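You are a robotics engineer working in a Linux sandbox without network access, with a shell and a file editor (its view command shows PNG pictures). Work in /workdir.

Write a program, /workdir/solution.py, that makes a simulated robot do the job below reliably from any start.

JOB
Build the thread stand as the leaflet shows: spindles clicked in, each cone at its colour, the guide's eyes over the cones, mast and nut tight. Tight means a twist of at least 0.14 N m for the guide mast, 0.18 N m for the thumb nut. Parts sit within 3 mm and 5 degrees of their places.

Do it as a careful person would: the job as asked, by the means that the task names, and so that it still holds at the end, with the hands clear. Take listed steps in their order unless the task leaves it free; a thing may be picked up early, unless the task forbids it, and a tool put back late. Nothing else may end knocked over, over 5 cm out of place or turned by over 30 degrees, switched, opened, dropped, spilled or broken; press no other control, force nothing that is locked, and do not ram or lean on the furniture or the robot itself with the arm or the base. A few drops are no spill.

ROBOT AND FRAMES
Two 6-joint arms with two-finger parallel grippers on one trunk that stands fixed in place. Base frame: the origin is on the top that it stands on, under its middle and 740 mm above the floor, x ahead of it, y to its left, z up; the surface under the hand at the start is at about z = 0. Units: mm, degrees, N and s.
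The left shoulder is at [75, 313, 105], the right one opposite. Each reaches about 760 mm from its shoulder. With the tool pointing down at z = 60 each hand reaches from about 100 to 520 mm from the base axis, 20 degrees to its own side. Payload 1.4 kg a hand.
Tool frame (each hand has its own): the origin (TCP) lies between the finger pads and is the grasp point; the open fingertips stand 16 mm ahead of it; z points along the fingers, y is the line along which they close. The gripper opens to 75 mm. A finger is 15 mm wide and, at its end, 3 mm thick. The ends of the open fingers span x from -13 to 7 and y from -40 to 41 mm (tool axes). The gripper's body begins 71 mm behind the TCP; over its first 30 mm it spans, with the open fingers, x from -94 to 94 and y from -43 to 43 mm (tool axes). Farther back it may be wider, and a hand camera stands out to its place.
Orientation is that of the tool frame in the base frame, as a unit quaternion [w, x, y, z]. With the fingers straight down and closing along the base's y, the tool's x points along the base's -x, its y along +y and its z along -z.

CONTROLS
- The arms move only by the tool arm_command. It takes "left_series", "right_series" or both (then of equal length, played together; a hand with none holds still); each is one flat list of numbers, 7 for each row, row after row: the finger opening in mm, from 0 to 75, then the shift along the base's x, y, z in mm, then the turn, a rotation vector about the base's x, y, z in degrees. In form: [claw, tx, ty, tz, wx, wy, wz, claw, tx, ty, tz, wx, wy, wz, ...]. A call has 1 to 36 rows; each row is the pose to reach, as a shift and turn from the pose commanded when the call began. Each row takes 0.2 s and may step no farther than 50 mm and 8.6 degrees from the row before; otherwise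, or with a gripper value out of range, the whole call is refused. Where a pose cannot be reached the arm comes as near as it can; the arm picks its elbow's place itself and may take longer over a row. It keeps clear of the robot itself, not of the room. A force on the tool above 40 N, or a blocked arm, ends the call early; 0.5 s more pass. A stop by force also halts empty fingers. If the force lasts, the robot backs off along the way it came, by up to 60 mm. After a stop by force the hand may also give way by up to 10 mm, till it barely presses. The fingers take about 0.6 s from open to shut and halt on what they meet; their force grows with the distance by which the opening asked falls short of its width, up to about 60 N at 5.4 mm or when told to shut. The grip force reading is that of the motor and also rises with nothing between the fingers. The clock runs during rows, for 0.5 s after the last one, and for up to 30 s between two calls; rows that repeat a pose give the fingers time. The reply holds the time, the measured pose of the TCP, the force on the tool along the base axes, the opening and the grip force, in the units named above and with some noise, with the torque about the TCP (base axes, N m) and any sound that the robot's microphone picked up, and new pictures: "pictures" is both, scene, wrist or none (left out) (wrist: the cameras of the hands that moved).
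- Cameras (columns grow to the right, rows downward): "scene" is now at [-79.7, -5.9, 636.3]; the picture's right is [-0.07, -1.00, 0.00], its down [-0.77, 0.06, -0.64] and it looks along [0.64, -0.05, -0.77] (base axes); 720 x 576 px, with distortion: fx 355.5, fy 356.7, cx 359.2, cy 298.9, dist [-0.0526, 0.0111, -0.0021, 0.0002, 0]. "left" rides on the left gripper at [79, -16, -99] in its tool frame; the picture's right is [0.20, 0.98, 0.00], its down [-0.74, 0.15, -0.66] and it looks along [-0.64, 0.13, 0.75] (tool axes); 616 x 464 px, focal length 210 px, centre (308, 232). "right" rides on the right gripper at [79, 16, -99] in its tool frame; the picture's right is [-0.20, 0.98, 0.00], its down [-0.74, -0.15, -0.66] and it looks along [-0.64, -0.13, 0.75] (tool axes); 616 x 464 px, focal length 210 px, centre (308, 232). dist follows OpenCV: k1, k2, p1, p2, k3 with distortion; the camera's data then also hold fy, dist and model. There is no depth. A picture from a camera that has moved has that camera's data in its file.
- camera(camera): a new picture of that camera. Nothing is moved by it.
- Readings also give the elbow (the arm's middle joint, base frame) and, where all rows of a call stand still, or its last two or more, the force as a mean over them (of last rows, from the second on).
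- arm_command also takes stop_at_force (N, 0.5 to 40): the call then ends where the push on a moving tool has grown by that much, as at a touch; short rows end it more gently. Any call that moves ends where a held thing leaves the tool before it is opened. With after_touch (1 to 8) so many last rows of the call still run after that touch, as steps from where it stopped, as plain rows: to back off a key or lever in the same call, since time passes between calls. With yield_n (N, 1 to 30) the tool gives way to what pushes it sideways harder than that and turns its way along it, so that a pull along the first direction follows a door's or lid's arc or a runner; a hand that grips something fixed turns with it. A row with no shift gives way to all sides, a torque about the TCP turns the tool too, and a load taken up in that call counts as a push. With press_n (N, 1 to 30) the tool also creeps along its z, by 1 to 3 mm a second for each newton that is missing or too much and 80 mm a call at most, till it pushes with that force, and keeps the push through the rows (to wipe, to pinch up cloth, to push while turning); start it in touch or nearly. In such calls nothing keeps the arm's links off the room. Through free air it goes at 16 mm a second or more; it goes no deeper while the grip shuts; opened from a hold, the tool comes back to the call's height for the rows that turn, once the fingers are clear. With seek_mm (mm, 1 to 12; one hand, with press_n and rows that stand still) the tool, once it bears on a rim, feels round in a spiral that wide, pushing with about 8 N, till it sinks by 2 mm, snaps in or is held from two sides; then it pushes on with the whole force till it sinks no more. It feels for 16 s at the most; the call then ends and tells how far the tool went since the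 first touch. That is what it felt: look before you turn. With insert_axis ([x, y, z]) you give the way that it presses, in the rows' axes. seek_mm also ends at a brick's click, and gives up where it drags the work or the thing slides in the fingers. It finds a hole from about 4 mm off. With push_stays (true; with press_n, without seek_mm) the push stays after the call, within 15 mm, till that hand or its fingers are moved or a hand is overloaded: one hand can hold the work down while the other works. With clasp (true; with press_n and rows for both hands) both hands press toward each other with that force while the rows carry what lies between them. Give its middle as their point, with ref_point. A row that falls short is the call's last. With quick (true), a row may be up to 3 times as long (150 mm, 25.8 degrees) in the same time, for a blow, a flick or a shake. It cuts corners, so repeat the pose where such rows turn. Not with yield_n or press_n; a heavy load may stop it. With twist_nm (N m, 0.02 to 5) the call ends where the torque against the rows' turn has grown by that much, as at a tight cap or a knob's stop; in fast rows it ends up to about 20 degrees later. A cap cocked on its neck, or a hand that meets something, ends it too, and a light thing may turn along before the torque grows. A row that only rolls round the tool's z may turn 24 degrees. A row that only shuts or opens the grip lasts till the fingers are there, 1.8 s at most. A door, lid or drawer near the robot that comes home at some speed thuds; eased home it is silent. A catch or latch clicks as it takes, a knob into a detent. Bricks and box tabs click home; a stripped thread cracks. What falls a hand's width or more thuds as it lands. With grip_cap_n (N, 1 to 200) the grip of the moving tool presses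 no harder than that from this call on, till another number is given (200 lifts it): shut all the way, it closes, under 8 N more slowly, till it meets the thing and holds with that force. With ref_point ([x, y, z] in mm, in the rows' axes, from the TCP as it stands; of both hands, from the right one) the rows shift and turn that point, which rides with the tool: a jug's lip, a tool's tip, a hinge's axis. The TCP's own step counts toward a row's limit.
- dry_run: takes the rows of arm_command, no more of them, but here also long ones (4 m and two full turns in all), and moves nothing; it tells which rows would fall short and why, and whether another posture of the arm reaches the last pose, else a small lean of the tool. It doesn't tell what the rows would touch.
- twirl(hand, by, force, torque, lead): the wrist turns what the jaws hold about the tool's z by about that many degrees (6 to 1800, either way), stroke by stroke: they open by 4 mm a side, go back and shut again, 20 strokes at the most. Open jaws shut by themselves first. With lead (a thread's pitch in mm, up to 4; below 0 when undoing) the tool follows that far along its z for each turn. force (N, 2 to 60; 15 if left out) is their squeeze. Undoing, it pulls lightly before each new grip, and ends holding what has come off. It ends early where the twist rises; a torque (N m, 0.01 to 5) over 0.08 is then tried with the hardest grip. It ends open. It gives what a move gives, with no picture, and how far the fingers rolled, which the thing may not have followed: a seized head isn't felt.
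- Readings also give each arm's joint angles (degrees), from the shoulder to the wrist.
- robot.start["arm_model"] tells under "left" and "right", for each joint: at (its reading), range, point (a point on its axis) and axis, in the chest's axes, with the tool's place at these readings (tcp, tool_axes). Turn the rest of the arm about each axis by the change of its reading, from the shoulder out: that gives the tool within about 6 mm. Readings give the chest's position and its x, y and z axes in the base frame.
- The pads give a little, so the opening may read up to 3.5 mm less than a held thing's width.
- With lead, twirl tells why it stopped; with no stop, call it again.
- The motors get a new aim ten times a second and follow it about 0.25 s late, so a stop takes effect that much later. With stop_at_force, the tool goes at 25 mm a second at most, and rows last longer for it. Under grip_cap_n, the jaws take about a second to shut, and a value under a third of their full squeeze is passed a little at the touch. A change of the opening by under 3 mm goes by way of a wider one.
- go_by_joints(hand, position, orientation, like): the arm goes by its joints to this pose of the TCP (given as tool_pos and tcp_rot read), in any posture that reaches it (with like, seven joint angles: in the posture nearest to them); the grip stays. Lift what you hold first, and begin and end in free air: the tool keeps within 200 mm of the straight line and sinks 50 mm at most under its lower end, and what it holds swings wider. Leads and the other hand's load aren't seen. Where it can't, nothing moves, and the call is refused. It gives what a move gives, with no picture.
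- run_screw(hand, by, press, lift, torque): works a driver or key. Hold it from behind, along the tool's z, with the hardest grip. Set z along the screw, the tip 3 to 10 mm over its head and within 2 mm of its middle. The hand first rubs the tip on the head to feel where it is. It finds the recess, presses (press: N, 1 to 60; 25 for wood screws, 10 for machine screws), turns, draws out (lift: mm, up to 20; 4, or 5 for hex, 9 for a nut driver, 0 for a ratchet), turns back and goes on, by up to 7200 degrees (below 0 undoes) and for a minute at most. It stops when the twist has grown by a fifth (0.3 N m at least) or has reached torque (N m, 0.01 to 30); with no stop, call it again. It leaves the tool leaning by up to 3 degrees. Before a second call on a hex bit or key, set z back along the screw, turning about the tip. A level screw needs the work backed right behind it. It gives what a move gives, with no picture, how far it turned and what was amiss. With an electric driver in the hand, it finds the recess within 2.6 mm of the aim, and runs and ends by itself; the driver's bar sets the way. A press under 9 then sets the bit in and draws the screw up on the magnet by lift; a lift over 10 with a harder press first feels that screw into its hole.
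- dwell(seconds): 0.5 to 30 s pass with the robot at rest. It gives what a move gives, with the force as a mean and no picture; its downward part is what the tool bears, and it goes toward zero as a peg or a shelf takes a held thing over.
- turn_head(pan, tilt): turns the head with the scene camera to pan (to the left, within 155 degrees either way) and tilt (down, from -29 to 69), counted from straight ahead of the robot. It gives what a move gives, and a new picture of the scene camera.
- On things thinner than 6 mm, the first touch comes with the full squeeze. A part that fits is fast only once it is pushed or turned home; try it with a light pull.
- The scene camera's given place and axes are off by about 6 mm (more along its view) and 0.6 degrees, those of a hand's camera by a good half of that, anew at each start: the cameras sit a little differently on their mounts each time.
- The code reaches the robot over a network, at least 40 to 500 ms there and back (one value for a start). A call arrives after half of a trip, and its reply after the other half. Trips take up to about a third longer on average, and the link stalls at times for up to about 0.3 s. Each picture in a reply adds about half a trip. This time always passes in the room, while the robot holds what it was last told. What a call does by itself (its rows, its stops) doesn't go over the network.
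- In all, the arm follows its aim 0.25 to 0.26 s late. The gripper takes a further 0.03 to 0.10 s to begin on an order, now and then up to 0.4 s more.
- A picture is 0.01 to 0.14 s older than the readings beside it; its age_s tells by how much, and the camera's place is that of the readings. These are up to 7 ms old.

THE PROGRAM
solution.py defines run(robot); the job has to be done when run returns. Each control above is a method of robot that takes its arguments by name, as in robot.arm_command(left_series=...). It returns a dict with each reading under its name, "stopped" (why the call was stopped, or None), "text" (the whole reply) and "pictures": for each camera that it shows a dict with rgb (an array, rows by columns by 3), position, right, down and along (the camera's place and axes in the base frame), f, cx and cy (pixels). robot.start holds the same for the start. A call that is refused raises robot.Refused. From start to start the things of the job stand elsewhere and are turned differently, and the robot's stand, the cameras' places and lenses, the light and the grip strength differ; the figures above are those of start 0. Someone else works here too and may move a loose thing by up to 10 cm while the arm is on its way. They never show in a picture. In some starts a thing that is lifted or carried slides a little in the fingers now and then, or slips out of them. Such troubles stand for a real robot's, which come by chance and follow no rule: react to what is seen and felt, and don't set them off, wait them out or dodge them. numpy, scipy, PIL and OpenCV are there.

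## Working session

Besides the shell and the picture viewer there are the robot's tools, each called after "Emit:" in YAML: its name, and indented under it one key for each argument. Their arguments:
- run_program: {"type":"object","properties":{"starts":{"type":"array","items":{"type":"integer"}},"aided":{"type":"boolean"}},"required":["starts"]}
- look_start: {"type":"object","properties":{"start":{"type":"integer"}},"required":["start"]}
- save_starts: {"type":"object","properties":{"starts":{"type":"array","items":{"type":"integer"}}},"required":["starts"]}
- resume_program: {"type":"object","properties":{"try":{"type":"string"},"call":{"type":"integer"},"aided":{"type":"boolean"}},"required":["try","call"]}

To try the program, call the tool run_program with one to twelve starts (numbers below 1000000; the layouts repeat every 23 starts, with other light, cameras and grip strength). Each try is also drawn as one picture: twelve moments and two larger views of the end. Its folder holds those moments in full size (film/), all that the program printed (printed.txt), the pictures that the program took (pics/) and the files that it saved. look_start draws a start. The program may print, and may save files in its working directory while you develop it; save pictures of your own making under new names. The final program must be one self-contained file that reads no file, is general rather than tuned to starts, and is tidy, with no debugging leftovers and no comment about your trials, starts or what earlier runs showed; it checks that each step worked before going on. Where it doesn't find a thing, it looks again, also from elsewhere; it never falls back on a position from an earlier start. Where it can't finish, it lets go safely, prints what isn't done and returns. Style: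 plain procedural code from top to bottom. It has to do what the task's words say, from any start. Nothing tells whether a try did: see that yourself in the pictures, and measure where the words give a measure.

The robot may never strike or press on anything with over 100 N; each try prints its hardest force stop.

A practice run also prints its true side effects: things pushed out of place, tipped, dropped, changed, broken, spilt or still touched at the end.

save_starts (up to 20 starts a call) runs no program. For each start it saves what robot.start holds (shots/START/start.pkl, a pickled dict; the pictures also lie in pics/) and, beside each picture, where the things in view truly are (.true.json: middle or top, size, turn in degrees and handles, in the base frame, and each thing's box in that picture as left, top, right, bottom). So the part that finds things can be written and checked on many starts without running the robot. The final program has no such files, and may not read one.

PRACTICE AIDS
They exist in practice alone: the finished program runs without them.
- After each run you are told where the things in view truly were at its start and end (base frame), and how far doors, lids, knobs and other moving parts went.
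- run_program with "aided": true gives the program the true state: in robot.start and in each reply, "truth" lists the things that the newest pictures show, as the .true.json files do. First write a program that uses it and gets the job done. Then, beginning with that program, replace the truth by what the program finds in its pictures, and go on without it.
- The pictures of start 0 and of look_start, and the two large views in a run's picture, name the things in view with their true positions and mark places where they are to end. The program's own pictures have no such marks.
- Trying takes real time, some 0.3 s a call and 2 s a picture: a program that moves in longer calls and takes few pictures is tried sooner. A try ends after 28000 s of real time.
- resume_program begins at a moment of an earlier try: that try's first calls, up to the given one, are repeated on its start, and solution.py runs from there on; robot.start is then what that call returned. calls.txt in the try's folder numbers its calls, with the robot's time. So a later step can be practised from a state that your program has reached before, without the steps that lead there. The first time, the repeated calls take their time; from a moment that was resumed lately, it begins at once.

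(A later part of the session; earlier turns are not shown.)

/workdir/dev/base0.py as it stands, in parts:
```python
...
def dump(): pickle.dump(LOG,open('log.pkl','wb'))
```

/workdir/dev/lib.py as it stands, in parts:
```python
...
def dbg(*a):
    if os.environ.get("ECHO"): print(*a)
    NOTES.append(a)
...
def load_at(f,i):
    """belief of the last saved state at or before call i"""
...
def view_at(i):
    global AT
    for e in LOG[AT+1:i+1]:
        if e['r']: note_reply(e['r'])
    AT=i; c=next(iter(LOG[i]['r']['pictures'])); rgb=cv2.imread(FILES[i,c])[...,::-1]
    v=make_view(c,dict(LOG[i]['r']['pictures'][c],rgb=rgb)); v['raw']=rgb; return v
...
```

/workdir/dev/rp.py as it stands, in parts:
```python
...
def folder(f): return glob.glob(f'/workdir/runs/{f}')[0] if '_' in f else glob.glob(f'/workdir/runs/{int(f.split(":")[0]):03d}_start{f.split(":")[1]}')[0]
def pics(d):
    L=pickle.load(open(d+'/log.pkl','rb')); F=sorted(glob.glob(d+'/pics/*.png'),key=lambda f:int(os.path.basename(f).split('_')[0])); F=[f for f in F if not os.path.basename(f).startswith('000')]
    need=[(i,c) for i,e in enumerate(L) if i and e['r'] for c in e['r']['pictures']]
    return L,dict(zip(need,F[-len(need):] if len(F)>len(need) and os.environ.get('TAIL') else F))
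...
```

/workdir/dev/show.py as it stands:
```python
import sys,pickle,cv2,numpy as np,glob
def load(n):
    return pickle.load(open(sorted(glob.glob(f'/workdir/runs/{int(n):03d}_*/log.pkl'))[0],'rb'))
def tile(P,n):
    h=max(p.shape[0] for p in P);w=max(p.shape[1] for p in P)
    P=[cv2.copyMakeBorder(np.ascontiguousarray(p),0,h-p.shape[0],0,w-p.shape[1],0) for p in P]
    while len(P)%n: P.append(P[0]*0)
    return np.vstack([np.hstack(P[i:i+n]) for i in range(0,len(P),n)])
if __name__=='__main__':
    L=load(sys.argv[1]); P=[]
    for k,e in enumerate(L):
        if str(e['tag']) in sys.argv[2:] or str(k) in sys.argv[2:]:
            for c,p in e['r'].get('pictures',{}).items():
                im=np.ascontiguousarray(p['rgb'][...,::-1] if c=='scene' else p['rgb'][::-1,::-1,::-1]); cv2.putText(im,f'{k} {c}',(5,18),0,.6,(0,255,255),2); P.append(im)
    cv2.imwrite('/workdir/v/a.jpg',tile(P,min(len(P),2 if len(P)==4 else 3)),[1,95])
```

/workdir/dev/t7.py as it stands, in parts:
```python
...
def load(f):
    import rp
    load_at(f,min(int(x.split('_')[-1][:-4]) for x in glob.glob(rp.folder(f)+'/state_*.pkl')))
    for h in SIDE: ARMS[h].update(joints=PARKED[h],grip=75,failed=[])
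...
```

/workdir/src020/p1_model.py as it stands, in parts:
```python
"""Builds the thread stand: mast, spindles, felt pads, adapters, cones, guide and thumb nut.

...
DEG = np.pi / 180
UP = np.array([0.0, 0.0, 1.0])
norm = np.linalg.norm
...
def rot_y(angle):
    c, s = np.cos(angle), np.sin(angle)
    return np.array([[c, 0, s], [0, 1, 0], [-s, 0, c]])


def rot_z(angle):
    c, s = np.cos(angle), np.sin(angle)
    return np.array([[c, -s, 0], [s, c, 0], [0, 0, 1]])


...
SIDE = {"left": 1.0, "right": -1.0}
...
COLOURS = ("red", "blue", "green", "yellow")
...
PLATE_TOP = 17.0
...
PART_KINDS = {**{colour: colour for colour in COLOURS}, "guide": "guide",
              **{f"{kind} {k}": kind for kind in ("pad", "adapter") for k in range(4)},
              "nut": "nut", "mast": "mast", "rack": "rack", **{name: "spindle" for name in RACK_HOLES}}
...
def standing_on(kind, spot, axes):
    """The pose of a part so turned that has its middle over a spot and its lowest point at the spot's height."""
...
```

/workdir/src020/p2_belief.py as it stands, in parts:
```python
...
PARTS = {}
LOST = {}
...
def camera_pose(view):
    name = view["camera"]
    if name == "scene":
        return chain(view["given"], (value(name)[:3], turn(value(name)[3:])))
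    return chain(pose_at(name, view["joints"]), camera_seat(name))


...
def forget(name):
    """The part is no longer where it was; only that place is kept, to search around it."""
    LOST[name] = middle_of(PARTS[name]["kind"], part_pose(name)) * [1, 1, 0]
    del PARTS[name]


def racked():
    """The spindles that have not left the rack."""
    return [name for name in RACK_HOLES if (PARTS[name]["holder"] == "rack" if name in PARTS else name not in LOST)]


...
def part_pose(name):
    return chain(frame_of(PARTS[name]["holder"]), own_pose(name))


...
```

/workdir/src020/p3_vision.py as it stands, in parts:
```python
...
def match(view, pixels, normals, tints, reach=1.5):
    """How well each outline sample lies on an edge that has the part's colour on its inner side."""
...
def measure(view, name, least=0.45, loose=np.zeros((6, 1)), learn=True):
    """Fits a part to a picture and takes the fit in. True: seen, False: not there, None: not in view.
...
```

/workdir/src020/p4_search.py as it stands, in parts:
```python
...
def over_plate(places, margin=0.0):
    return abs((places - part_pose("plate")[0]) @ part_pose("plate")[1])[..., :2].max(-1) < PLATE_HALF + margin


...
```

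```bash
cd /workdir/dev; cat lg.sh; cat rp.py | head -40; cat drop.py; ls ../runs | tail -14; grep -h -c "" ../runs/020*/*/dbg.txt 2>/dev/null | head -3; ls ../runs/020* | head -20
```

```text
#!/bin/bash
# lg.sh RUN START LO HI [exclude regex]
f=$(printf "/workdir/runs/%03d_start$2/dbg.txt" $1)
awk -v lo=$3 -v hi=$4 '{n=substr($1,2)+0; if(n>=lo&&n<=hi)print}' $f | grep -v "${5:-miss \|travel\|STATE\|stroke\|height\|TEXT stop}" | tr -s ' ' | cut -c1-${W:-190}
"""Replay: rp.replay(run_folder, hook) runs that try's own solution.py (or the given one) on its logged replies."""
import os,sys,glob,pickle,cv2,numpy as np,re
os.environ["REPLAY"]="1"
from show import tile
class Done(BaseException): pass
def folder(f): return glob.glob(f'/workdir/runs/{f}')[0] if '_' in f else glob.glob(f'/workdir/runs/{int(f.split(":")[0]):03d}_start{f.split(":")[1]}')[0]
def pics(d):
    L=pickle.load(open(d+'/log.pkl','rb')); F=sorted(glob.glob(d+'/pics/*.png'),key=lambda f:int(os.path.basename(f).split('_')[0])); F=[f for f in F if not os.path.basename(f).startswith('000')]
    need=[(i,c) for i,e in enumerate(L) if i and e['r'] for c in e['r']['pictures']]
    return L,dict(zip(need,F[-len(need):] if len(F)>len(need) and os.environ.get('TAIL') else F))
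class Fake:
    class Refused(Exception): pass
    def __init__(s,d,stop): s.L,s.F=pics(d); s.start=s.L[0]['r']; s.i=0; s.stop=stop
    def __getattr__(s,name):
        def call(**k):
            s.i+=1
            if s.i>=len(s.L) or s.i>s.stop: raise Done
            e=s.L[s.i]
            if e['name']!=name: print('diverged at',s.i,name,e['name']); raise Done
            if e['r'] is None: raise s.Refused(e['refused'])
            r=dict(e['r']); r['pictures']={c:dict(p,rgb=cv2.imread(s.F[s.i,c])[...,::-1]) for c,p in r['pictures'].items()}
            return r
        return call
def overlay(G,view,names=None,s=1):
    im=np.uint8(view['rgb'][...,::-1]).copy(); im=cv2.resize(im,None,fx=s,fy=s,interpolation=cv2.INTER_CUBIC)
    for n in G['PARTS'] if names is None else names:
        X=G['outline'](view,G['PARTS'][n]['kind'],G['part_pose'](n),G['standing_frusta'](n))[0]
        for u,v in ((G['pixels_of'](view,X)+.5)*s).astype(int): im[v:v+1+(s>2),u:u+1+(s>2)]=(255,0,255)
    return im if view['camera']=='scene' else np.ascontiguousarray(im[::-1,::-1])
def replay(f,stop=10**9,hook=None,src=None):
    d=folder(f); G={}; exec(compile(open(src or d+'/solution.py').read(),'solution.py','exec'),G); R=Fake(d,stop); G['R']=R
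    if hook:
        look=G['look']
        def hooked(*a,**k):
            v=look(*a,**k); hook(G,R.i,v); return v
        G['look']=hooked
    try: G['run'](R)
    except Done: pass
    return G
if __name__=='__main__':


# ---- development only: opens the fingers on the way now and then, to practise picking things up again
_H = {}
_play, _leaflet, _install, _run0 = play, leaflet, install, run
def play(hand, commands, **options):
    name = held_by(hand)
    f, who = _sys._getframe(1), []
    while f: who.append(f.f_code.co_name); f = f.f_back
    kind = PART_KINDS.get(name)
    when = "travel" if "bring_over" in who else "lift" if who[:3] == ["follow", "shift", "pick"] else None
    if name and when and _H.get("next") == when and kind == _H["kind"]:
        _H["next"] = None
        row = int(_H["rng"].uniform(0.15, 0.85) * (len(commands) - 3)) + 1
        _play(hand, commands[:row])
        dbg("DROPPING", name, when, part_pose(name)[0])
        ARMS[hand]["grip"] = min(ARMS[hand]["width"] + 5, 75)
        _play(hand, [commands[row - 1]] * 3)
        ARMS[hand]["grip"] = 0
        if when == "lift": ARMS[hand]["grip"] = min(ARMS[hand]["width"] + 5, 75); _play(hand, commands[row:]); ARMS[hand]["grip"] = 0
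        raise Trouble("practice drop")
    return _play(hand, commands, **options)
def leaflet():
    steps = _leaflet()
    return steps if _H["full"] else [([seats[k] for k in _H["two"]] if len(seats) > 1 else seats, fasten) for seats, fasten in steps]
def install(kind, seat, fasten):
    if seat.get("given up"): return
    if not seat.get("begun"):
        chance = dict(mast=0, spindle=0, pad=0.05, adapter=0.25, guide=1, nut=1).get(kind, 0.4) if _H["full"] else dict(pad=0.5).get(kind, 1)
        _H.update(kind=kind, next=None if _H["rng"].random() > chance else "lift" if kind != "spindle" and _H["rng"].random() < 0.2 else "travel")
    seat["begun"] = True
    _H["limit"] = len(_LOG) + 330
    try: _install(kind, seat, fasten)
    except (Trouble, TimeoutError) as trouble:
        dbg("GAVE UP", kind, trouble); print("GAVE UP", kind, trouble); seat["given up"] = True
        if kind in ("mast", "spindle", "guide"): raise Trouble("gave up")
        _H["limit"] += 100; persist(free_hands, kind, seat)
_recover = recover
def recover(*a, **k):
    if len(_LOG) > _H["limit"]: raise TimeoutError("too many calls")
    _recover(*a, **k)
def run(robot):
    seed = int(robot.start["pictures"]["scene"]["rgb"].astype(np.int64).sum())
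    _H.update(rng=np.random.default_rng(seed), full=seed % 2 == 0)
    _H["two"] = _H["rng"].permutation(4)[:2]
    print("full" if _H["full"] else "reduced")
    _run0(robot)
018_start85
019_start53
020_start101
020_start103
020_start104
020_start108
020_start110
020_start112
020_start113
020_start114
020_start92
020_start93
020_start95
020_start97
../runs/020_start101:
calls.txt
dbg.txt
film
film.png
log.pkl
pics
printed.txt
solution.py
state_1018.pkl
state_1032.pkl
state_1237.pkl
state_1241.pkl
state_180.pkl
state_195.pkl
state_289.pkl
state_305.pkl
state_402.pkl
state_416.pkl
state_533.pkl
```

```bash
cd /workdir/dev; for s in 92 93 95 97 101 103 104 108 110 112 113 114; do echo "== $s"; grep -E "find .* (left|right) |DROPPING|GAVE|SLIDE" ../runs/020_start$s/dbg.txt | awk '{n=$1; if ($0 ~ /DROPPING|GAVE|SLIDE/) print}' | tr -s ' ' | cut -c1-90 | tr '\n' ';'; echo; done; python3 - <<'E'
import pickle,glob
for s in (92,93,95,97,101,103,104,108,110,112,113,114):
    L=pickle.load(open(f'/workdir/runs/020_start{s}/log.pkl','rb'))
    ex=[i for i,e in enumerate(L) if e['name']=='camera' and 'examine' in e.get('who',[])]
    print(s,ex)
print(L[ex[0]]['r']['truth'])
E
```

```text
== 92
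[61] DROPPING mast travel [ 404.49 -195.98 135.18];[187] DROPPING spindle 0 travel [462.67 210.59 59. ];[271] DROPPING spindle 1 travel [462.99 235.49 78.79];[549] DROPPING pad 3 travel [438.54 120.39 248.64];[627] DROPPING adapter 1 travel [410.4 119.14 172.35];[880] DROPPING adapter 1 travel [420.69 248.85 110.88];[946] DROPPING red lift [ 563.81 -209.56 42.48];[988] SLIDE red 22.50 1.25 0.18;[1016] DROPPING yellow travel [427.5 -4.34 242.76];[1149] DROPPING guide travel [ 201.24 -183.94 214.02];[1253] DROPPING nut travel [ 242.07 -302.36 235.86];
== 93
[59] DROPPING mast lift [ 186.98 -416.42 44.63];[188] DROPPING spindle 3 travel [428.02 -23.7 152.08];[294] DROPPING spindle 2 travel [532.84 329.36 142.2 ];[411] DROPPING pad 1 travel [433.19 107.31 148.79];[484] DROPPING adapter 3 lift [313.24 435.64 46.34];[538] DROPPING adapter 2 travel [392.35 203.48 182.04];[593] DROPPING blue travel [ 435.41 -102.03 149.78];[676] DROPPING yellow lift [ 418.44 -376.83 30.55];[739] DROPPING guide travel [351.71 42.81 260.97];[936] GAVE UP guide the guide could not be put in its place;
== 95
[38] DROPPING mast lift [ 141.65 -332.45 7.21];[197] DROPPING spindle 0 travel [406.9 107.61 63.48];[237] DROPPING spindle 1 travel [487.91 143.99 108.65];[385] DROPPING pad 0 lift [537.37 31.53 24.42];[467] DROPPING adapter 1 travel [451.8 241.45 139.4 ];[545] DROPPING adapter 2 travel [435.55 402.66 188.5 ];[602] DROPPING red travel [402.81 110.94 148.8 ];[645] DROPPING blue lift [ 451.92 -323.37 46.94];[706] DROPPING guide lift [ 263.49 -187.48 24.48];[777] DROPPING nut lift [ 244.19 -324.04 29.88];
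== 97
[62] DROPPING mast travel [377.03 -0.92 158.57];[667] GAVE UP mast too many calls;
== 101
[68] DROPPING mast travel [ 384.08 -321.9 158.61];[194] DROPPING spindle 3 travel [417.47 32.72 143.52];[304] DROPPING spindle 2 travel [443.48 268.77 254.51];[346] SLIDE spindle 2 17.50 1.41 1.17;[415] DROPPING pad 2 travel [450.04 207.39 194.47];[651] DROPPING adapter 0 travel [383.42 73.96 168.66];[717] DROPPING adapter 2 travel [463.37 -32.48 246.62];[779] SLIDE adapter 2 7.50 1.69 1.55;[810] DROPPING red travel [440.13 -74.82 153.46];[877] DROPPING green travel [ 526.88 -236.19 126.15];[950] DROPPING guide lift [ 264.03 -262.85 22.9 ];[1031] DROPPING nut travel [ 348.7 -389.95 258.68];
== 103
[562] DROPPING red travel [ 572.38 -172.32 190.99];[712] DROPPING guide travel [ 354.25 -253.35 172.16];[774] DROPPING nut travel [ 423.5 -184.12 256.19];
== 104
[62] DROPPING mast travel [ 314.17 -300.22 90.67];[374] DROPPING spindle 0 travel [357.64 56.08 37.81];[379] SLIDE spindle 0 27.50 1.60 1.23;[404] DROPPING spindle 1 travel [447.06 251.04 194.81];[528] DROPPING pad 0 travel [294.69 11.73 267.07];[607] DROPPING pad 3 travel [112.85 154.28 142.99];[690] DROPPING adapter 1 travel [365.15 60.37 142.31];[959] DROPPING adapter 0 lift [238.4 280.17 33.73];[1145] DROPPING red travel [ 590.27 -246.8 284.25];[1276] DROPPING green travel [287.55 -69.06 159.82];[1359] DROPPING guide travel [306.39 -12.42 259.49];[1873] GAVE UP guide too many calls;
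== 108
[60] DROPPING mast lift [ 192.92 -400.24 21.15];[179] DROPPING spindle 0 travel [459.9 110.09 209.14];[252] SLIDE spindle 0 20.00 1.59 1.40;[481] GAVE UP spindle the spindle could not be put in its place;
== 110
[59] DROPPING mast lift [ 405.36 -541.7 32.57];[180] DROPPING spindle 0 travel [408.65 50.88 186.19];[272] DROPPING spindle 1 travel [303.47 34.05 59.48];[409] DROPPING pad 2 lift [306.08 434.76 27.08];[471] DROPPING adapter 0 travel [306.67 146.3 237.96];[535] DROPPING adapter 2 lift [438.38 392.05 25.83];[593] DROPPING blue travel [ 416.59 -137.46 138.55];[676] DROPPING yellow travel [ 564.51 -405.26 187.38];[755] DROPPING guide travel [ 307.87 -248.82 168.35];[839] DROPPING nut travel [ 349.18 -203.73 248.36];
== 112
[537] DROPPING green travel [245.13 148.69 183.11];[565] DROPPING guide travel [313.83 62.69 265.02];[904] GAVE UP guide too many calls;
== 113
[62] DROPPING mast travel [ 311.9 -383.59 82.17];[116] GAVE UP mast the mast could not be put in its place;
== 114
[442] DROPPING adapter 3 travel [345.38 241.39 161.64];[543] DROPPING blue travel [438.4 -44.91 180.4 ];[668] DROPPING yellow travel [478.42 -95.01 247.58];[730] DROPPING green travel [512.22 11.84 109.3 ];[829] DROPPING guide travel [325.09 15.27 257.87];[1208] GAVE UP guide too many calls;
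92 [76, 79, 85, 201, 204, 207, 286, 289, 292, 344, 347, 350, 413, 416, 419, 569, 573, 576, 581, 584, 587, 656, 659, 662, 667, 670, 673, 679, 682, 685, 690, 693, 696, 708, 711, 714, 726, 729, 732, 840, 847, 850, 862, 865, 868, 900, 903, 906, 968, 971, 974, 1037, 1044, 1051, 1104, 1107, 1110, 1165, 1171, 1174, 1181, 1184, 1187, 1310, 1313, 1316, 1321, 1324, 1330, 1348, 1351, 1354]
93 [74, 77, 83, 214, 220, 226, 364, 367, 370, 425, 428, 431, 499, 502, 505, 552, 555, 558, 607, 610, 616, 691, 694, 697, 763, 766, 773, 781, 784, 791, 799, 802, 809, 894, 897, 904]
95 [54, 60, 66, 252, 255, 258, 331, 338, 344, 363, 369, 376, 402, 409, 412, 448, 451, 454, 481, 484, 487, 519, 526, 533, 559, 562, 565, 661, 664, 667, 723, 730, 736, 792, 795, 798]
97 [77, 84, 87, 94, 97, 101, 107, 110, 117, 185, 189, 192, 209, 215, 218, 231, 238, 241, 283, 290, 297, 370, 373, 377, 443, 446, 450, 516, 520, 523, 564, 567, 574]
101 [82, 85, 88, 240, 247, 250, 324, 327, 330, 429, 432, 435, 441, 444, 447, 547, 550, 553, 672, 679, 682, 738, 741, 748, 830, 833, 840, 897, 900, 903, 972, 975, 978, 1045, 1048, 1051, 1057, 1063, 1066]
103 [295, 302, 309, 576, 579, 582, 726, 729, 732, 788, 791, 794]
104 [76, 79, 85, 543, 548, 554, 560, 563, 566, 629, 636, 639, 646, 649, 652, 720, 723, 726, 732, 735, 738, 750, 753, 756, 763, 766, 772, 836, 839, 846, 859, 862, 865, 981, 984, 988, 994, 997, 1000, 1013, 1016, 1019, 1031, 1034, 1037, 1042, 1045, 1048, 1165, 1168, 1171, 1177, 1183, 1189, 1296, 1299, 1306, 1312, 1315, 1318, 1448, 1451, 1458, 1465, 1468, 1471, 1484, 1491, 1498, 1565, 1572, 1575, 1581, 1584, 1590, 1604, 1611, 1614, 1692, 1699, 1702, 1715, 1718, 1725, 1791, 1794, 1797, 1863, 1870, 1873]
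108 [76, 79, 82, 194, 201, 208]
110 [74, 77, 80, 195, 199, 202, 297, 300, 307, 424, 427, 430, 487, 493, 496, 550, 553, 556, 607, 610, 613, 690, 693, 696, 769, 772, 775, 822, 825, 828, 853, 856, 859]
112 [580, 583, 590, 598, 601, 608, 747, 750, 757, 833, 840, 846]
113 [76, 79, 82]
114 [457, 460, 463, 558, 564, 567, 616, 622, 628, 683, 686, 689, 746, 753, 756, 844, 847, 850, 857, 860, 863, 1072, 1075, 1078]
[{'name': 'felt pad', 'centre': [410.0, 94.0, 22.0], 'size': [56.0, 53.0, 10.0], 'yaw': -137.0, 'tilt': 0, 'foot_top_z': [17.0, 27.0]}, {'name': 'cone adapter', 'centre': [522.0, 213.0, 17.0], 'size': [35.0, 35.0, 34.0], 'yaw': 5.0, 'tilt': 0, 'foot_top_z': [0.0, 34.0]}, {'name': 'red overlock cone', 'centre': [423.0, -118.0, 53.0], 'size': [55.0, 52.0, 105.0], 'yaw': 116.0, 'tilt': 0, 'foot_top_z': [0.0, 105.0]}, {'name': 'felt pad', 'centre': [298.0, 206.0, 22.0], 'size': [56.0, 53.0, 10.0], 'yaw': 6.0, 'tilt': 0, 'foot_top_z': [17.0, 27.0]}, {'name': 'cone adapter', 'centre': [410.0, 94.0, 44.0], 'size': [35.0, 35.0, 34.0], 'yaw': -48.0, 'tilt': 0, 'foot_top_z': [27.0, 61.0]}, {'name': 'blue overlock cone', 'centre': [338.0, -311.0, 53.0], 'size': [55.0, 52.0, 105.0], 'yaw': 121.0, 'tilt': 0, 'foot_top_z': [0.0, 105.0]}, {'name': 'felt pad', 'centre': [297.0, 94.0, 22.0], 'size': [56.0, 53.0, 10.0], 'yaw': -99.0, 'tilt': 0, 'foot_top_z': [17.0, 27.0]}, {'name': 'cone adapter', 'centre': [410.0, 206.0, 44.0], 'size': [35.0, 35.0, 34.0], 'yaw': 136.0, 'tilt': 0, 'foot_top_z': [27.0, 61.0]}, {'name': 'yellow overlock cone', 'centre': [436.0, -325.0, 53.0], 'size': [55.0, 52.0, 105.0], 'yaw': 127.0, 'tilt': 0, 'foot_top_z': [0.0, 105.0]}, {'name': 'felt pad', 'centre': [409.0, 206.0, 22.0], 'size': [56.0, 53.0, 10.0], 'yaw': -154.0, 'tilt': 0, 'foot_top_z': [17.0, 27.0]},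 {'name': 'cone adapter', 'centre': [347.0, 235.0, 34.0], 'size': [35.0, 35.0, 34.0], 'yaw': -39.0, 'tilt': 0, 'foot_top_z': [17.0, 51.0]}, {'name': 'green overlock cone', 'centre': [511.0, 7.0, 53.0], 'size': [55.0, 52.0, 105.0], 'yaw': -152.0, 'tilt': 0, 'foot_top_z': [0.0, 105.0]}, {'name': 'thread guide', 'centre': [258.0, -76.0, 8.0], 'size': [126.0, 126.0, 16.0], 'yaw': -102.0, 'tilt': 0, 'foot_top_z': [0.0, 16.0]}, {'name': 'spindle', 'centre': [410.0, 94.0, 59.0], 'size': [12.0, 12.0, 106.0], 'yaw': -165.0, 'tilt': 0, 'foot_top_z': [6.0, 112.0]}, {'name': 'spindle', 'centre': [298.0, 94.0, 59.0], 'size': [12.0, 12.0, 106.0], 'yaw': -119.0, 'tilt': 0, 'foot_top_z': [6.0, 112.0]}, {'name': 'spindle', 'centre': [298.0, 206.0, 59.0], 'size': [12.0, 12.0, 106.0], 'yaw': -165.0, 'tilt': 0, 'foot_top_z': [6.0, 112.0]}]
```

```bash
cd /workdir/dev; export OMP_NUM_THREADS=1 OPENBLAS_NUM_THREADS=1; mkdir -p ex; cat > mkex.py <<'E'
exec(open('lib.py').read())
import re,rp
TN={'pad':'felt pad','adapter':'cone adapter','guide':'thread guide','spindle':'spindle','nut':'thumb nut','mast':'guide mast','rack':'rack',**{c:c+' overlock cone' for c in COLOURS}}
for f in sys.argv[1:]:
    d=rp.folder(f); L,F=rp.pics(d); D=[(int(l[1:l.index(']')]),l[l.index(']')+2:].strip()) for l in open(d+'/dbg.txt') if re.match(r'\[\d+\] find',l)]
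    ex=[i for i,e in enumerate(L) if e['name']=='camera' and 'examine' in e.get('who',[])]
    for k in range(0,len(ex)-2,3):
        I=ex[k:k+3]; res=[t for i,t in D if i==I[2]]
        if not res: print('no result',f,I); continue
        name=re.match(r'find (.*?) (left|right|scene) ',res[0]).group(1)
        seed=[t for i,t in D if i<I[0] and t.startswith(f'find {name} ') and ' True ' in t][-1]
        seed=eval(re.search(r'\(.*?\)',seed).group(0))
        load_at(f,I[0]); kind=PART_KINDS[name]
        if kind=='rack': continue
        for n in [n for n,p in PARTS.items() if p['holder'] in SIDE or n==name]: forget(n)
        spot=np.array([seed[2],seed[3],0.]); LOST[name]=spot
        pose=standing_on(kind,spot+PLATE_TOP*over_plate(spot)*UP,rot_z(seed[5]*DEG)@rot_y(seed[4]*DEG))
        V=[]
        for i in I:
            V.append(view_at(i))
            for o in sorted(PARTS,key=lambda o:o!='plate'):
                if o not in racked() and norm(part_pose(o)[0]-camera_pose(V[-1])[0])<400: measure(V[-1],o)
        T=[t for i in I for t in L[i]['r'].get('truth',[]) if t['name']==TN[kind]]
        T=min(T,key=lambda t:norm(np.array(t['centre'])[:2]-spot[:2]),default=None)
        S={k:globals()[k] for k in ("BELIEF", "PARTS", "ARMS", "WOOD", "LOST", "BOXES")}
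        for v in V:
            for k in ('tints','edges'): v[k]=np.uint8(v[k]*255+.5)
            v.pop('tones'); v.pop('rgb')
        pickle.dump(dict(f=f,I=I,name=name,pose=pose,truth=T,S=S,V=V,res=res[0]),open(f'ex/{f.replace(":","_")}_{I[0]:04d}.pkl','wb'))
        print(f,I,name,seed,T and (T['centre'],T['tilt']),'|',res[0][5:75],flush=True)
E
(python3 mkex.py 20:92 20:93 20:95 20:97 20:101 20:103 > mk1.txt 2>&1 &  python3 mkex.py 20:104 20:108 20:110 20:112 20:113 20:114 > mk2.txt 2>&1; wait); cat mk1.txt mk2.txt | sed 's/\.0,/,/g;s/\.0\]/]/g;s/, /,/g' | awk '{print}' | cut -c1-150; du -sh ex
```

```text
20:92 [76,79,85] mast (0.86,0.48,405,-196,0,-87) None | mast right True (0.97,0.56,405,-193,0,99) (0.97,0.56,405,-196,
20:92 [201,204,207] spindle 0 (0.99,0.57,530,199,90,-11) ([498,295,62],0) | spindle 0 left True (0.95,0.54,527,199,90,-12) (0.95,0.54,523,
20:92 [286,289,292] spindle 1 (0.84,0.46,509,270,90,-170) ([495,260,26],90) | spindle 1 left False (0.55,0.33,494,247,90,10) (0.52,0.24,586,
20:92 [344,347,350] spindle 1 (0.72,0.43,515,282,90,-170) ([495,260,26],90) | spindle 1 left False (0.51,0.3,560,265,90,12) (0.46,0.21,595,2
20:92 [413,416,419] spindle 1 (0.55,0.46,518,-683,90,-43) ([495,260,26],90) | spindle 1 right False (0.56,0.29,424,-670,90,-180) (0.55,0.25,4
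20:92 [569,573,576] pad 3 (1.07,0.66,498,146,0,11) ([496,144,5],180) | pad 3 left True (1.19,0.71,498,149,0,-75) (1.19,0.71,498,149,
20:92 [581,584,587] spindle 1 (0.72,0.41,599,-686,90,-45) ([298,106,59],0) | spindle 1 right False (0.54,0.25,176,-670,90,0) (0.54,0.25,175,
20:92 [656,659,662] adapter 1 (1.21,0.77,447,203,99,-45) ([448,202,15],100) | adapter 1 left False (0.86,0.46,447,212,99,-42) (0.84,0.44,447,
20:92 [667,670,673] spindle 1 (0.78,0.4,280,-670,90,-180) ([298,106,59],0) | spindle 1 right False (0.7,0.35,247,-667,90,-180) (0.7,0.34,251
20:92 [679,682,685] adapter 1 (1.16,0.68,447,203,99,-45) ([448,202,15],100) | adapter 1 left False (0.84,0.44,447,206,99,-44) (0.84,0.44,447,
20:92 [690,693,696] spindle 1 (0.68,0.42,609,-684,90,-47) ([298,106,59],0) | spindle 1 right False (0.62,0.31,563,-670,90,0) (0.61,0.3,574,
20:92 [708,711,714] adapter 1 (1.06,0.59,447,203,99,-43) ([448,202,15],100) | adapter 1 left False (0.82,0.44,447,206,99,-44) (0.82,0.44,447,
20:92 [726,729,732] adapter 1 (0.97,0.5,447,203,99,-44) ([448,202,15],100) | adapter 1 left False (0.84,0.45,450,209,99,-44) (0.83,0.44,450,
20:92 [840,847,850] spindle 1 (0.51,0.39,256,105,90,-90) ([298,106,59],0) | spindle 1 right False (0.6,0.35,259,90,90,-90) (0.58,0.33,258,
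20:92 [862,865,868] adapter 1 (0.91,0.44,447,206,99,-46) ([448,202,15],100) | adapter 1 left True (0.85,0.44,447,206,99,-42) (0.84,0.44,447,
20:92 [900,903,906] adapter 1 (1,0.63,282,182,99,144) ([281,181,15],100) | adapter 1 left True (0.96,0.55,279,182,99,144) (0.95,0.54,282,
20:92 [968,971,974] red (1.11,0.68,561,-208,0,144) ([559,-210,53],0) | red right True (1.08,0.66,561,-205,1,-147) (1.08,0.66,561,-208
20:92 [1037,1044,1051] yellow (1.08,0.71,333,-148,95,-49) ([331,-152,23],94) | yellow left True (0.97,0.58,336,-148,95,-51) (0.97,0.57,332,-1
20:92 [1104,1107,1110] yellow (0.97,0.63,320,355,94,-53) ([319,352,23],94) | yellow left True (0.98,0.58,320,355,95,-53) (0.98,0.58,317,352
20:92 [1165,1171,1174] guide (1.28,0.81,198,-178,0,139) ([196,-178,8],0) | guide left True (0.84,0.49,201,-175,0,-176) (0.83,0.49,195,-17
20:92 [1181,1184,1187] spindle 1 (0.79,0.5,301,148,90,180) ([495,260,26],90) | spindle 1 left False (0.63,0.38,406,148,90,-180) (0.62,0.37,382
20:92 [1310,1313,1316] spindle 1 (0.72,0.41,301,148,90,-180) ([495,260,26],90) | spindle 1 left True (0.68,0.42,379,148,90,-180) (0.65,0.4,365,
20:92 [1321,1324,1330] nut (1.03,0.64,397,-228,62,-19) ([395,-229,13],62) | nut right True (0.97,0.55,395,-223,62,-27) (0.96,0.54,395,-229
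20:92 [1348,1351,1354] spindle 1 (0.69,0.41,301,148,90,-180) ([495,260,26],90) | spindle 1 left False (0.65,0.38,367,150,90,-180) (0.57,0.34,263
20:93 [74,77,83] mast (0.97,0.59,183,-412,0,-140) None | mast right True (1.12,0.73,186,-412,0,177) (1.12,0.73,183,-415
20:93 [214,220,226] spindle 3 (0.94,0.57,337,-127,90,-12) ([337,-125,6],90) | spindle 3 left True (1.06,0.65,341,-127,90,167) (1.05,0.65,354,
20:93 [364,367,370] spindle 2 (0.87,0.52,678,544,90,-26) ([676,547,6],90) | spindle 2 left True (0.95,0.55,681,544,90,-29) (0.95,0.54,675,
20:93 [425,428,431] pad 1 (1.18,0.72,429,110,0,10) ([429,110,22],0) | pad 1 left True (1.2,0.71,432,110,0,-103) (1.2,0.71,432,110,0
20:93 [499,502,505] adapter 3 (1.33,0.83,312,437,99,48) ([307,436,17],0) | adapter 3 left True (1.23,0.75,309,434,0,25) (1.23,0.75,309,43
20:93 [552,555,558] adapter 2 (1.32,0.83,390,203,99,22) ([389,205,17],0) | adapter 2 left True (1.17,0.71,390,203,0,-23) (1.17,0.71,390,2
20:93 [607,610,616] blue (1.09,0.67,357,-124,94,-164) ([356,-123,23],94) | blue right True (0.93,0.52,357,-121,95,-164) (0.93,0.52,357,-1
20:93 [691,694,697] yellow (1.01,0.62,414,-376,0,66) ([414,-374,53],0) | yellow right True (0.98,0.59,414,-376,0,102) (0.98,0.59,414,-3
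20:93 [763,766,773] guide (1.06,0.69,297,-112,180,139) ([296,-112,9],175) | guide left False (0.72,0.45,300,-109,179,167) (0.72,0.45,297,-
20:93 [781,784,791] guide (1,0.58,297,-112,180,134) ([296,-112,9],175) | guide left False (0.7,0.43,297,-112,179,156) (0.68,0.42,300,-1
20:93 [799,802,809] guide (0.91,0.49,297,-112,180,131) ([296,-112,9],175) | guide left False (0.71,0.44,300,-109,179,153) (0.71,0.44,297,-
20:93 [894,897,904] guide (0.81,0.39,297,-112,180,108) ([296,-112,9],175) | guide left True (0.69,0.43,297,-112,179,148) (0.68,0.42,300,-1
20:95 [54,60,66] mast (1.07,0.64,141,-331,0,179) None | mast right True (0.95,0.55,144,-331,1,-14) (0.64,0.39,153,-349
20:95 [252,255,258] spindle 1 (1.04,0.6,536,154,90,14) ([503,55,6],90) | spindle 1 left True (0.81,0.46,481,87,90,-90) (0.8,0.44,485,51
20:95 [331,338,344] pad 0 (1.25,0.77,537,32,0,6) ([537,33,5],0) | pad 0 left True (1.15,0.7,537,32,0,-114) (1.15,0.7,537,32,0,
20:95 [363,369,376] spindle 1 (0.89,0.52,510,53,90,66) ([509,53,6],90) | spindle 1 left True (0.93,0.56,514,47,90,-113) (0.92,0.54,506,
20:95 [402,409,412] pad 0 (1.23,0.73,534,32,0,5) ([535,33,5],0) | pad 0 right True (1.24,0.75,537,32,0,2) (1.24,0.75,534,32,0,
20:95 [448,451,454] adapter 1 (1.24,0.78,411,482,0,-36) ([412,483,17],0) | adapter 1 left True (1.24,0.76,411,482,0,32) (1.24,0.76,411,48
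20:95 [481,484,487] adapter 1 (1.34,0.87,450,239,99,24) ([451,241,17],0) | adapter 1 left True (1.2,0.73,450,242,0,16) (1.2,0.73,450,242,
20:95 [519,526,533] spindle 1 (0.88,0.52,525,46,90,90) ([505,55,6],90) | spindle 1 left True (1.08,0.67,505,56,90,-113) (1.07,0.67,505,
20:95 [559,562,565] adapter 2 (1.29,0.83,432,401,0,17) ([432,402,17],0) | adapter 2 left True (1.26,0.79,432,401,0,-27) (1.26,0.79,432,4
20:95 [661,664,667] blue (1.17,0.72,447,-325,0,162) ([448,-323,53],0) | blue right True (1.04,0.6,447,-325,0,1) (1.04,0.6,447,-325,0,
20:95 [723,730,736] guide (1.29,0.83,264,-187,0,162) ([264,-186,8],0) | guide right True (0.88,0.52,264,-187,1,-109) (0.88,0.52,264,-1
20:95 [792,795,798] nut (1.21,0.8,244,-330,62,104) ([243,-324,12],0) | nut right True (1.04,0.64,243,-328,0,-28) (1.03,0.63,243,-325,
20:97 [77,84,87] mast (0.85,0.53,309,-95,91,-129) None | mast left False (0.66,0.39,309,-95,91,-129) (0.66,0.39,291,-85
20:97 [94,97,101] mast (0.8,0.45,309,-95,91,-129) None | mast right False (0.31,0.2,223,-718,91,40) (0.3,0.22,130,-704,
20:97 [107,110,117] mast (0.82,0.46,219,-664,91,-1) None | mast right False (0.5,0.3,604,-85,91,-88) (0.47,0.28,618,-97,
20:97 [185,189,192] mast (0.61,0.5,567,-713,91,140) None | mast right False (0.34,0.21,562,-713,91,136) (0.33,0.21,580,-7
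20:97 [209,215,218] mast (0.66,0.48,309,-95,91,-131) None | mast left False (0.65,0.39,300,-99,91,-128) (0.64,0.38,291,-87
20:97 [231,238,241] mast (0.7,0.5,238,38,91,86) None | mast left False (0.46,0.29,325,-55,91,44) (0.46,0.29,307,-64,
20:97 [283,290,297] mast (0.75,0.48,307,-61,91,45) None | mast left False (0.66,0.45,291,-85,91,-127) (0.64,0.43,288,-11
20:97 [370,373,377] mast (0.65,0.43,219,-664,91,-2) None | mast right False (0.32,0.2,223,-718,91,40) (0.27,0.16,109,-732
20:97 [443,446,450] mast (0.65,0.43,544,-707,91,137) None | mast right False (0.29,0.19,567,-713,91,140)
20:97 [516,520,523] mast (0.67,0.42,588,-713,91,143) None | mast right False (0.42,0.26,438,-664,91,-1) (0.41,0.28,471,-66
20:97 [564,567,574] mast (0.38,0.43,354,-45,91,-128) None | mast right True (0.65,0.43,291,-110,91,-130) (0.61,0.39,306,-9
20:101 [82,85,88] mast (0.86,0.51,384,-322,0,-159) None | mast right True (1.02,0.64,384,-322,0,-24) (1.02,0.64,384,-325
20:101 [240,247,250] spindle 3 (0.9,0.53,447,9,90,-38) ([357,32,23],90) | spindle 3 left True (0.87,0.49,364,30,90,171) (0.87,0.49,358,3
20:101 [324,327,330] spindle 2 (0.91,0.46,558,313,90,91) ([561,316,6],90) | spindle 2 left True (0.93,0.55,564,319,90,92) (0.92,0.55,559,3
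20:101 [429,432,435] pad 2 (1.09,0.66,441,212,0,-164) ([431,208,19],147) | pad 2 left False (0.57,0.35,432,212,0,23)
20:101 [441,444,447] pad 2 (0.98,0.55,441,212,0,-169) ([431,208,19],147) | pad 2 left False (0.56,0.35,432,212,0,-18)
20:101 [547,550,553] pad 2 (0.87,0.45,444,212,0,-163) ([431,208,19],147) | pad 2 left False (0.55,0.33,432,212,0,-39)
20:101 [672,679,682] adapter 0 (1.25,0.81,384,74,99,13) ([383,75,17],0) | adapter 0 right True (0.97,0.61,384,74,0,161) (0.97,0.61,381,7
20:101 [738,741,748] adapter 2 (1.14,0.7,513,32,99,-40) ([516,33,15],100) | adapter 2 right True (1,0.58,516,29,99,-35) (0.99,0.57,519,3
20:101 [830,833,840] red (0.88,0.49,441,-76,0,140) ([438,-76,70],0) | red right True (0.91,0.5,444,-64,0,-51) (0.91,0.5,441,-76,0,
20:101 [897,900,903] green (0.99,0.63,435,-245,94,-176) ([436,-243,23],94) | green right True (1.03,0.6,435,-248,94,-175) (1.02,0.59,435,-2
20:101 [972,975,978] guide (1.2,0.74,264,-265,0,147) ([263,-263,8],0) | guide right True (0.94,0.57,264,-265,0,-174) (0.94,0.57,264,-2
20:101 [1045,1048,1051] pad 2 (0.82,0.39,441,212,0,-129) ([431,208,19],147) | pad 2 left False (0.57,0.36,432,212,0,-3)
20:101 [1057,1063,1066] nut (1.07,0.72,138,-242,90,-178) ([139,-240,15],90) | nut left True (0.94,0.55,138,-242,90,-176) (0.94,0.54,141,-242
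20:103 [295,302,309] pad 0 (1.35,0.87,126,47,0,115) ([127,45,5],0) | pad 0 right True (1.33,0.84,126,47,0,-39) (1.33,0.84,126,47,0
20:103 [576,579,582] red (1.02,0.61,486,-174,94,-173) ([487,-177,23],94) | red right True (0.92,0.52,489,-171,95,-173) (0.92,0.52,489,-17
20:103 [726,729,732] guide (1.22,0.78,351,-250,0,143) ([349,-251,8],0) | guide right True (0.84,0.52,351,-250,0,-11) (0.84,0.52,351,-25
20:103 [788,791,794] nut (1.26,0.82,426,-188,62,129) ([422,-186,12],0) | nut right True (1,0.6,423,-184,0,118) (1,0.6,423,-184,0,
20:104 [76,79,85] mast (0.9,0.55,198,-299,91,-180) None | mast right True (1.01,0.62,201,-298,91,-179) (1.01,0.62,201,-2
20:104 [543,548,554] pad 0 (1.28,0.79,282,32,0,1) ([281,40,22],180) | pad 0 left True (1.23,0.75,285,35,0,-106) (1.23,0.75,282,35,0
20:104 [560,563,566] spindle 1 (0.66,0.34,284,106,90,-1) ([248,-56,59],0) | spindle 1 left False (0.38,0.17,664,715,90,179) (0.38,0.17,664,
20:104 [629,636,639] pad 3 (1.26,0.8,114,149,0,104) ([109,153,5],0) | pad 3 left True (1.28,0.8,114,149,0,97) (1.28,0.8,114,149,0,
20:104 [646,649,652] spindle 1 (0.65,0.25,625,713,90,180) ([442,350,62],0) | spindle 1 left False (0.74,0.37,438,255,2,148) (0.74,0.37,438,
20:104 [720,723,726] adapter 1 (1.07,0.67,468,236,99,46) ([446,235,35],100) | adapter 1 left False (0.57,0.34,465,221,180,-113) (0.53,0.32,45
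20:104 [732,735,738] spindle 1 (0.72,0.34,284,106,90,0) ([248,-56,59],0) | spindle 1 right False (0.5,0.26,669,-554,90,86) (0.49,0.28,676,
20:104 [750,753,756] adapter 1 (0.96,0.55,468,236,99,48) ([446,235,35],100) | adapter 1 left False (0.59,0.37,459,206,0,173) (0.58,0.36,459,
20:104 [763,766,772] spindle 1 (0.7,0.37,669,-614,90,142) ([248,-56,59],0) | spindle 1 left False (0.45,0.23,566,247,90,-3) (0.44,0.23,566,
20:104 [836,839,846] spindle 1 (0.52,0.39,251,-100,90,-1) ([248,-56,59],0) | spindle 1 right False (0.52,0.3,254,-101,90,-1) (0.51,0.29,207,
20:104 [859,862,865] adapter 1 (0.87,0.41,465,233,99,-102) ([446,235,35],100) | adapter 1 left False (0.56,0.35,465,221,180,-33) (0.5,0.31,441,
20:104 [981,984,988] adapter 0 (1.37,0.87,237,278,0,-13) ([233,284,17],0) | adapter 0 left True (1.14,0.68,240,278,0,7) (1.14,0.68,240,269
20:104 [994,997,1000] adapter 1 (0.81,0.36,468,239,99,47) ([446,235,35],100) | adapter 1 left False (0.57,0.33,465,221,180,-110) (0.54,0.34,45
20:104 [1013,1016,1019] adapter 1 (0.73,0.28,468,239,99,48) ([446,235,35],100) | adapter 1 right False
20:104 [1031,1034,1037] spindle 1 (0.65,0.33,284,106,90,-1) ([248,-56,59],0) | spindle 1 left False (0.39,0.2,671,707,90,0) (0.39,0.18,664,70
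20:104 [1042,1045,1048] adapter 1 (0.6,0.36,174,719,99,-2) ([233,284,17],0) | adapter 1 left False (0.35,0.23,252,731,99,180) (0.29,0.18,264,
20:104 [1165,1168,1171] red (1.2,0.76,615,-310,95,-45) ([617,-298,23],94) | red right True (0.97,0.56,615,-307,95,-45) (0.97,0.56,615,-310
20:104 [1177,1183,1189] adapter 1 (0.5,0.24,468,239,99,48) ([446,235,35],100) | adapter 1 right False
20:104 [1296,1299,1306] green (1.1,0.66,372,-92,95,-15) ([371,-84,40],94) | green right True (0.88,0.49,372,-90,95,-15) (0.87,0.48,372,-92
20:104 [1312,1315,1318] adapter 1 (0.6,0.31,468,236,99,44) ([446,235,35],100) | adapter 1 left True (0.56,0.36,462,224,180,-118) (0.55,0.35,450
20:104 [1448,1451,1458] adapter 1 (0.76,0.52,285,-127,99,10) ([446,235,35],100) | adapter 1 right False (0.46,0.25,282,-127,180,71) (0.43,0.23,29
20:104 [1465,1468,1471] spindle 1 (0.56,0.43,424,12,90,-91) ([433,263,62],2) | spindle 1 left True (0.89,0.51,420,-47,90,90) (0.8,0.47,420,-2
20:104 [1484,1491,1498] guide (0.83,0.49,282,-130,180,146) ([284,-124,11],171) | guide left False (0.55,0.32,285,-130,180,17) (0.48,0.26,282,-1
20:104 [1565,1572,1575] spindle 1 (0.67,0.39,347,-104,90,-1) ([433,263,62],2) | spindle 1 left True (0.71,0.43,329,-133,90,-1) (0.68,0.4,323,-
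20:104 [1581,1584,1590] adapter 1 (0.67,0.33,288,-127,99,8) ([446,235,35],100) | adapter 1 right False (0.48,0.27,282,-127,180,79) (0.46,0.27,28
20:104 [1604,1611,1614] guide (0.62,0.26,282,-130,180,152) ([284,-124,11],171) | guide right False (0.53,0.31,276,-124,180,-143) (0.47,0.25,285,
20:104 [1692,1699,1702] adapter 1 (0.71,0.3,273,-127,180,61) ([446,235,35],100) | adapter 1 right False (0.41,0.22,282,-130,180,-119) (0.41,0.21,
20:104 [1715,1718,1725] guide (0.56,0.33,300,-7,0,6) ([284,-124,11],171) | guide left False
20:104 [1791,1794,1797] adapter 1 (0.55,0.32,117,377,99,120) ([446,235,35],100) | adapter 1 left False (0.3,0.12,120,365,99,0)
20:104 [1863,1870,1873] adapter 1 (0.59,0.32,126,260,99,8) ([446,235,35],100) | adapter 1 right False (0.24,0.08,111,287,99,-8) (0.2,0.09,153,
20:108 [76,79,82] mast (1.1,0.67,192,-397,0,97) None | mast right True (1.14,0.73,192,-397,0,-18) (1.14,0.73,192,-397
20:108 [194,201,208] spindle 0 (0.98,0.57,402,50,90,41) ([454,183,62],0) | spindle 0 left True (0.88,0.53,400,48,90,41) (0.88,0.53,399,50
20:110 [74,77,80] mast (1.11,0.69,402,-541,0,150) None | mast right True (1.03,0.64,405,-544,0,-85) (1.03,0.64,402,-541
20:110 [195,199,202] spindle 0 (0.86,0.48,469,59,90,-174) ([386,186,62],0) | spindle 0 left True (1.09,0.68,446,103,90,29) (1.09,0.68,440,1
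20:110 [297,300,307] spindle 1 (0.98,0.6,257,133,90,10) ([264,131,6],90) | spindle 1 right True (1.04,0.66,257,135,90,-169) (1.04,0.66,254
20:110 [424,427,430] pad 2 (1.29,0.8,303,434,0,61) ([310,432,5],0) | pad 2 left True (1.37,0.88,303,434,0,42) (1.37,0.88,303,434,0
20:110 [487,493,496] adapter 0 (1.36,0.88,303,143,0,-64) ([312,140,17],0) | adapter 0 right True (1.07,0.64,303,143,0,-118) (1.07,0.64,303,
20:110 [550,553,556] adapter 2 (1.41,0.92,438,392,99,36) ([444,389,17],0) | adapter 2 left True (1.21,0.74,438,392,0,-28) (1.21,0.74,438,3
20:110 [607,610,613] blue (1.18,0.75,440,-217,95,-67) ([452,-218,23],94) | blue right True (0.83,0.46,443,-217,95,-68) (0.83,0.46,443,-21
20:110 [690,693,696] yellow (1.02,0.6,462,-417,94,170) ([478,-410,23],94) | yellow right True (0.92,0.51,468,-407,94,170) (0.92,0.51,468,-
20:110 [769,772,775] guide (1.24,0.78,297,-250,0,144) ([306,-252,8],0) | guide right True (0.84,0.49,297,-250,0,9) (0.84,0.49,294,-250,
20:110 [822,825,828] nut (1.06,0.64,221,-391,62,150) None | nut right True (0.99,0.59,216,-385,0,-48) (0.99,0.59,216,-388,
20:110 [853,856,859] nut (1.28,0.81,351,-209,62,127) None | nut right True (1.05,0.65,348,-205,0,-15) (1.05,0.65,348,-205,
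20:112 [580,583,590] guide (0.94,0.58,306,53,0,-75) ([305,50,17],9) | guide right False (0.47,0.28,306,50,0,-149) (0.45,0.27,306,50,
20:112 [598,601,608] guide (0.85,0.49,306,53,0,-78) ([305,50,17],9) | guide right False (0.49,0.29,306,50,0,62) (0.47,0.28,306,50,0
20:112 [747,750,757] guide (0.76,0.38,306,53,0,-68) ([305,50,17],9) | guide right False (0.48,0.28,306,50,0,167) (0.47,0.29,306,50,
20:112 [833,840,846] guide (0.57,0.22,312,53,0,-147) ([305,50,17],9) | guide left False (0.34,0.13,369,185,0,155)
20:113 [76,79,82] mast (0.97,0.6,212,-340,91,161) None | mast right True (1.02,0.67,200,-337,90,161) (1.02,0.66,209,-34
20:114 [457,460,463] adapter 3 (1.27,0.78,351,239,99,29) ([347,235,34],0) | adapter 3 left True (1.18,0.75,351,239,0,-97) (1.18,0.75,348,2
20:114 [558,564,567] blue (1.12,0.72,372,-102,95,-130) ([377,-112,23],94) | blue right True (0.86,0.52,382,-106,95,-131) (0.86,0.52,380,-1
20:114 [616,622,628] blue (1.11,0.71,329,-145,94,82) ([326,-150,23],94) | blue right True (0.88,0.5,332,-145,95,81) (0.88,0.49,332,-148,
20:114 [683,686,689] yellow (1.03,0.62,402,-66,94,158) ([399,-70,23],94) | yellow right True (1,0.58,402,-66,94,158) (1,0.58,402,-66,
20:114 [746,753,756] green (1.1,0.67,507,8,0,-147) ([504,2,53],0) | green right True (0.95,0.57,510,8,0,-165) (0.95,0.57,507,14,0
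20:114 [844,847,850] guide (0.9,0.54,315,11,0,-79) ([304,9,18],9) | guide right False (0.43,0.25,312,17,0,154)
20:114 [857,860,863] guide (0.81,0.45,315,11,0,-131) ([304,9,18],9) | guide right False (0.38,0.21,315,17,0,43)
20:114 [1072,1075,1078] guide (0.69,0.32,312,11,0,-89) ([304,9,18],9) | guide right False (0.4,0.21,312,14,0,94)
2.3G	ex
```

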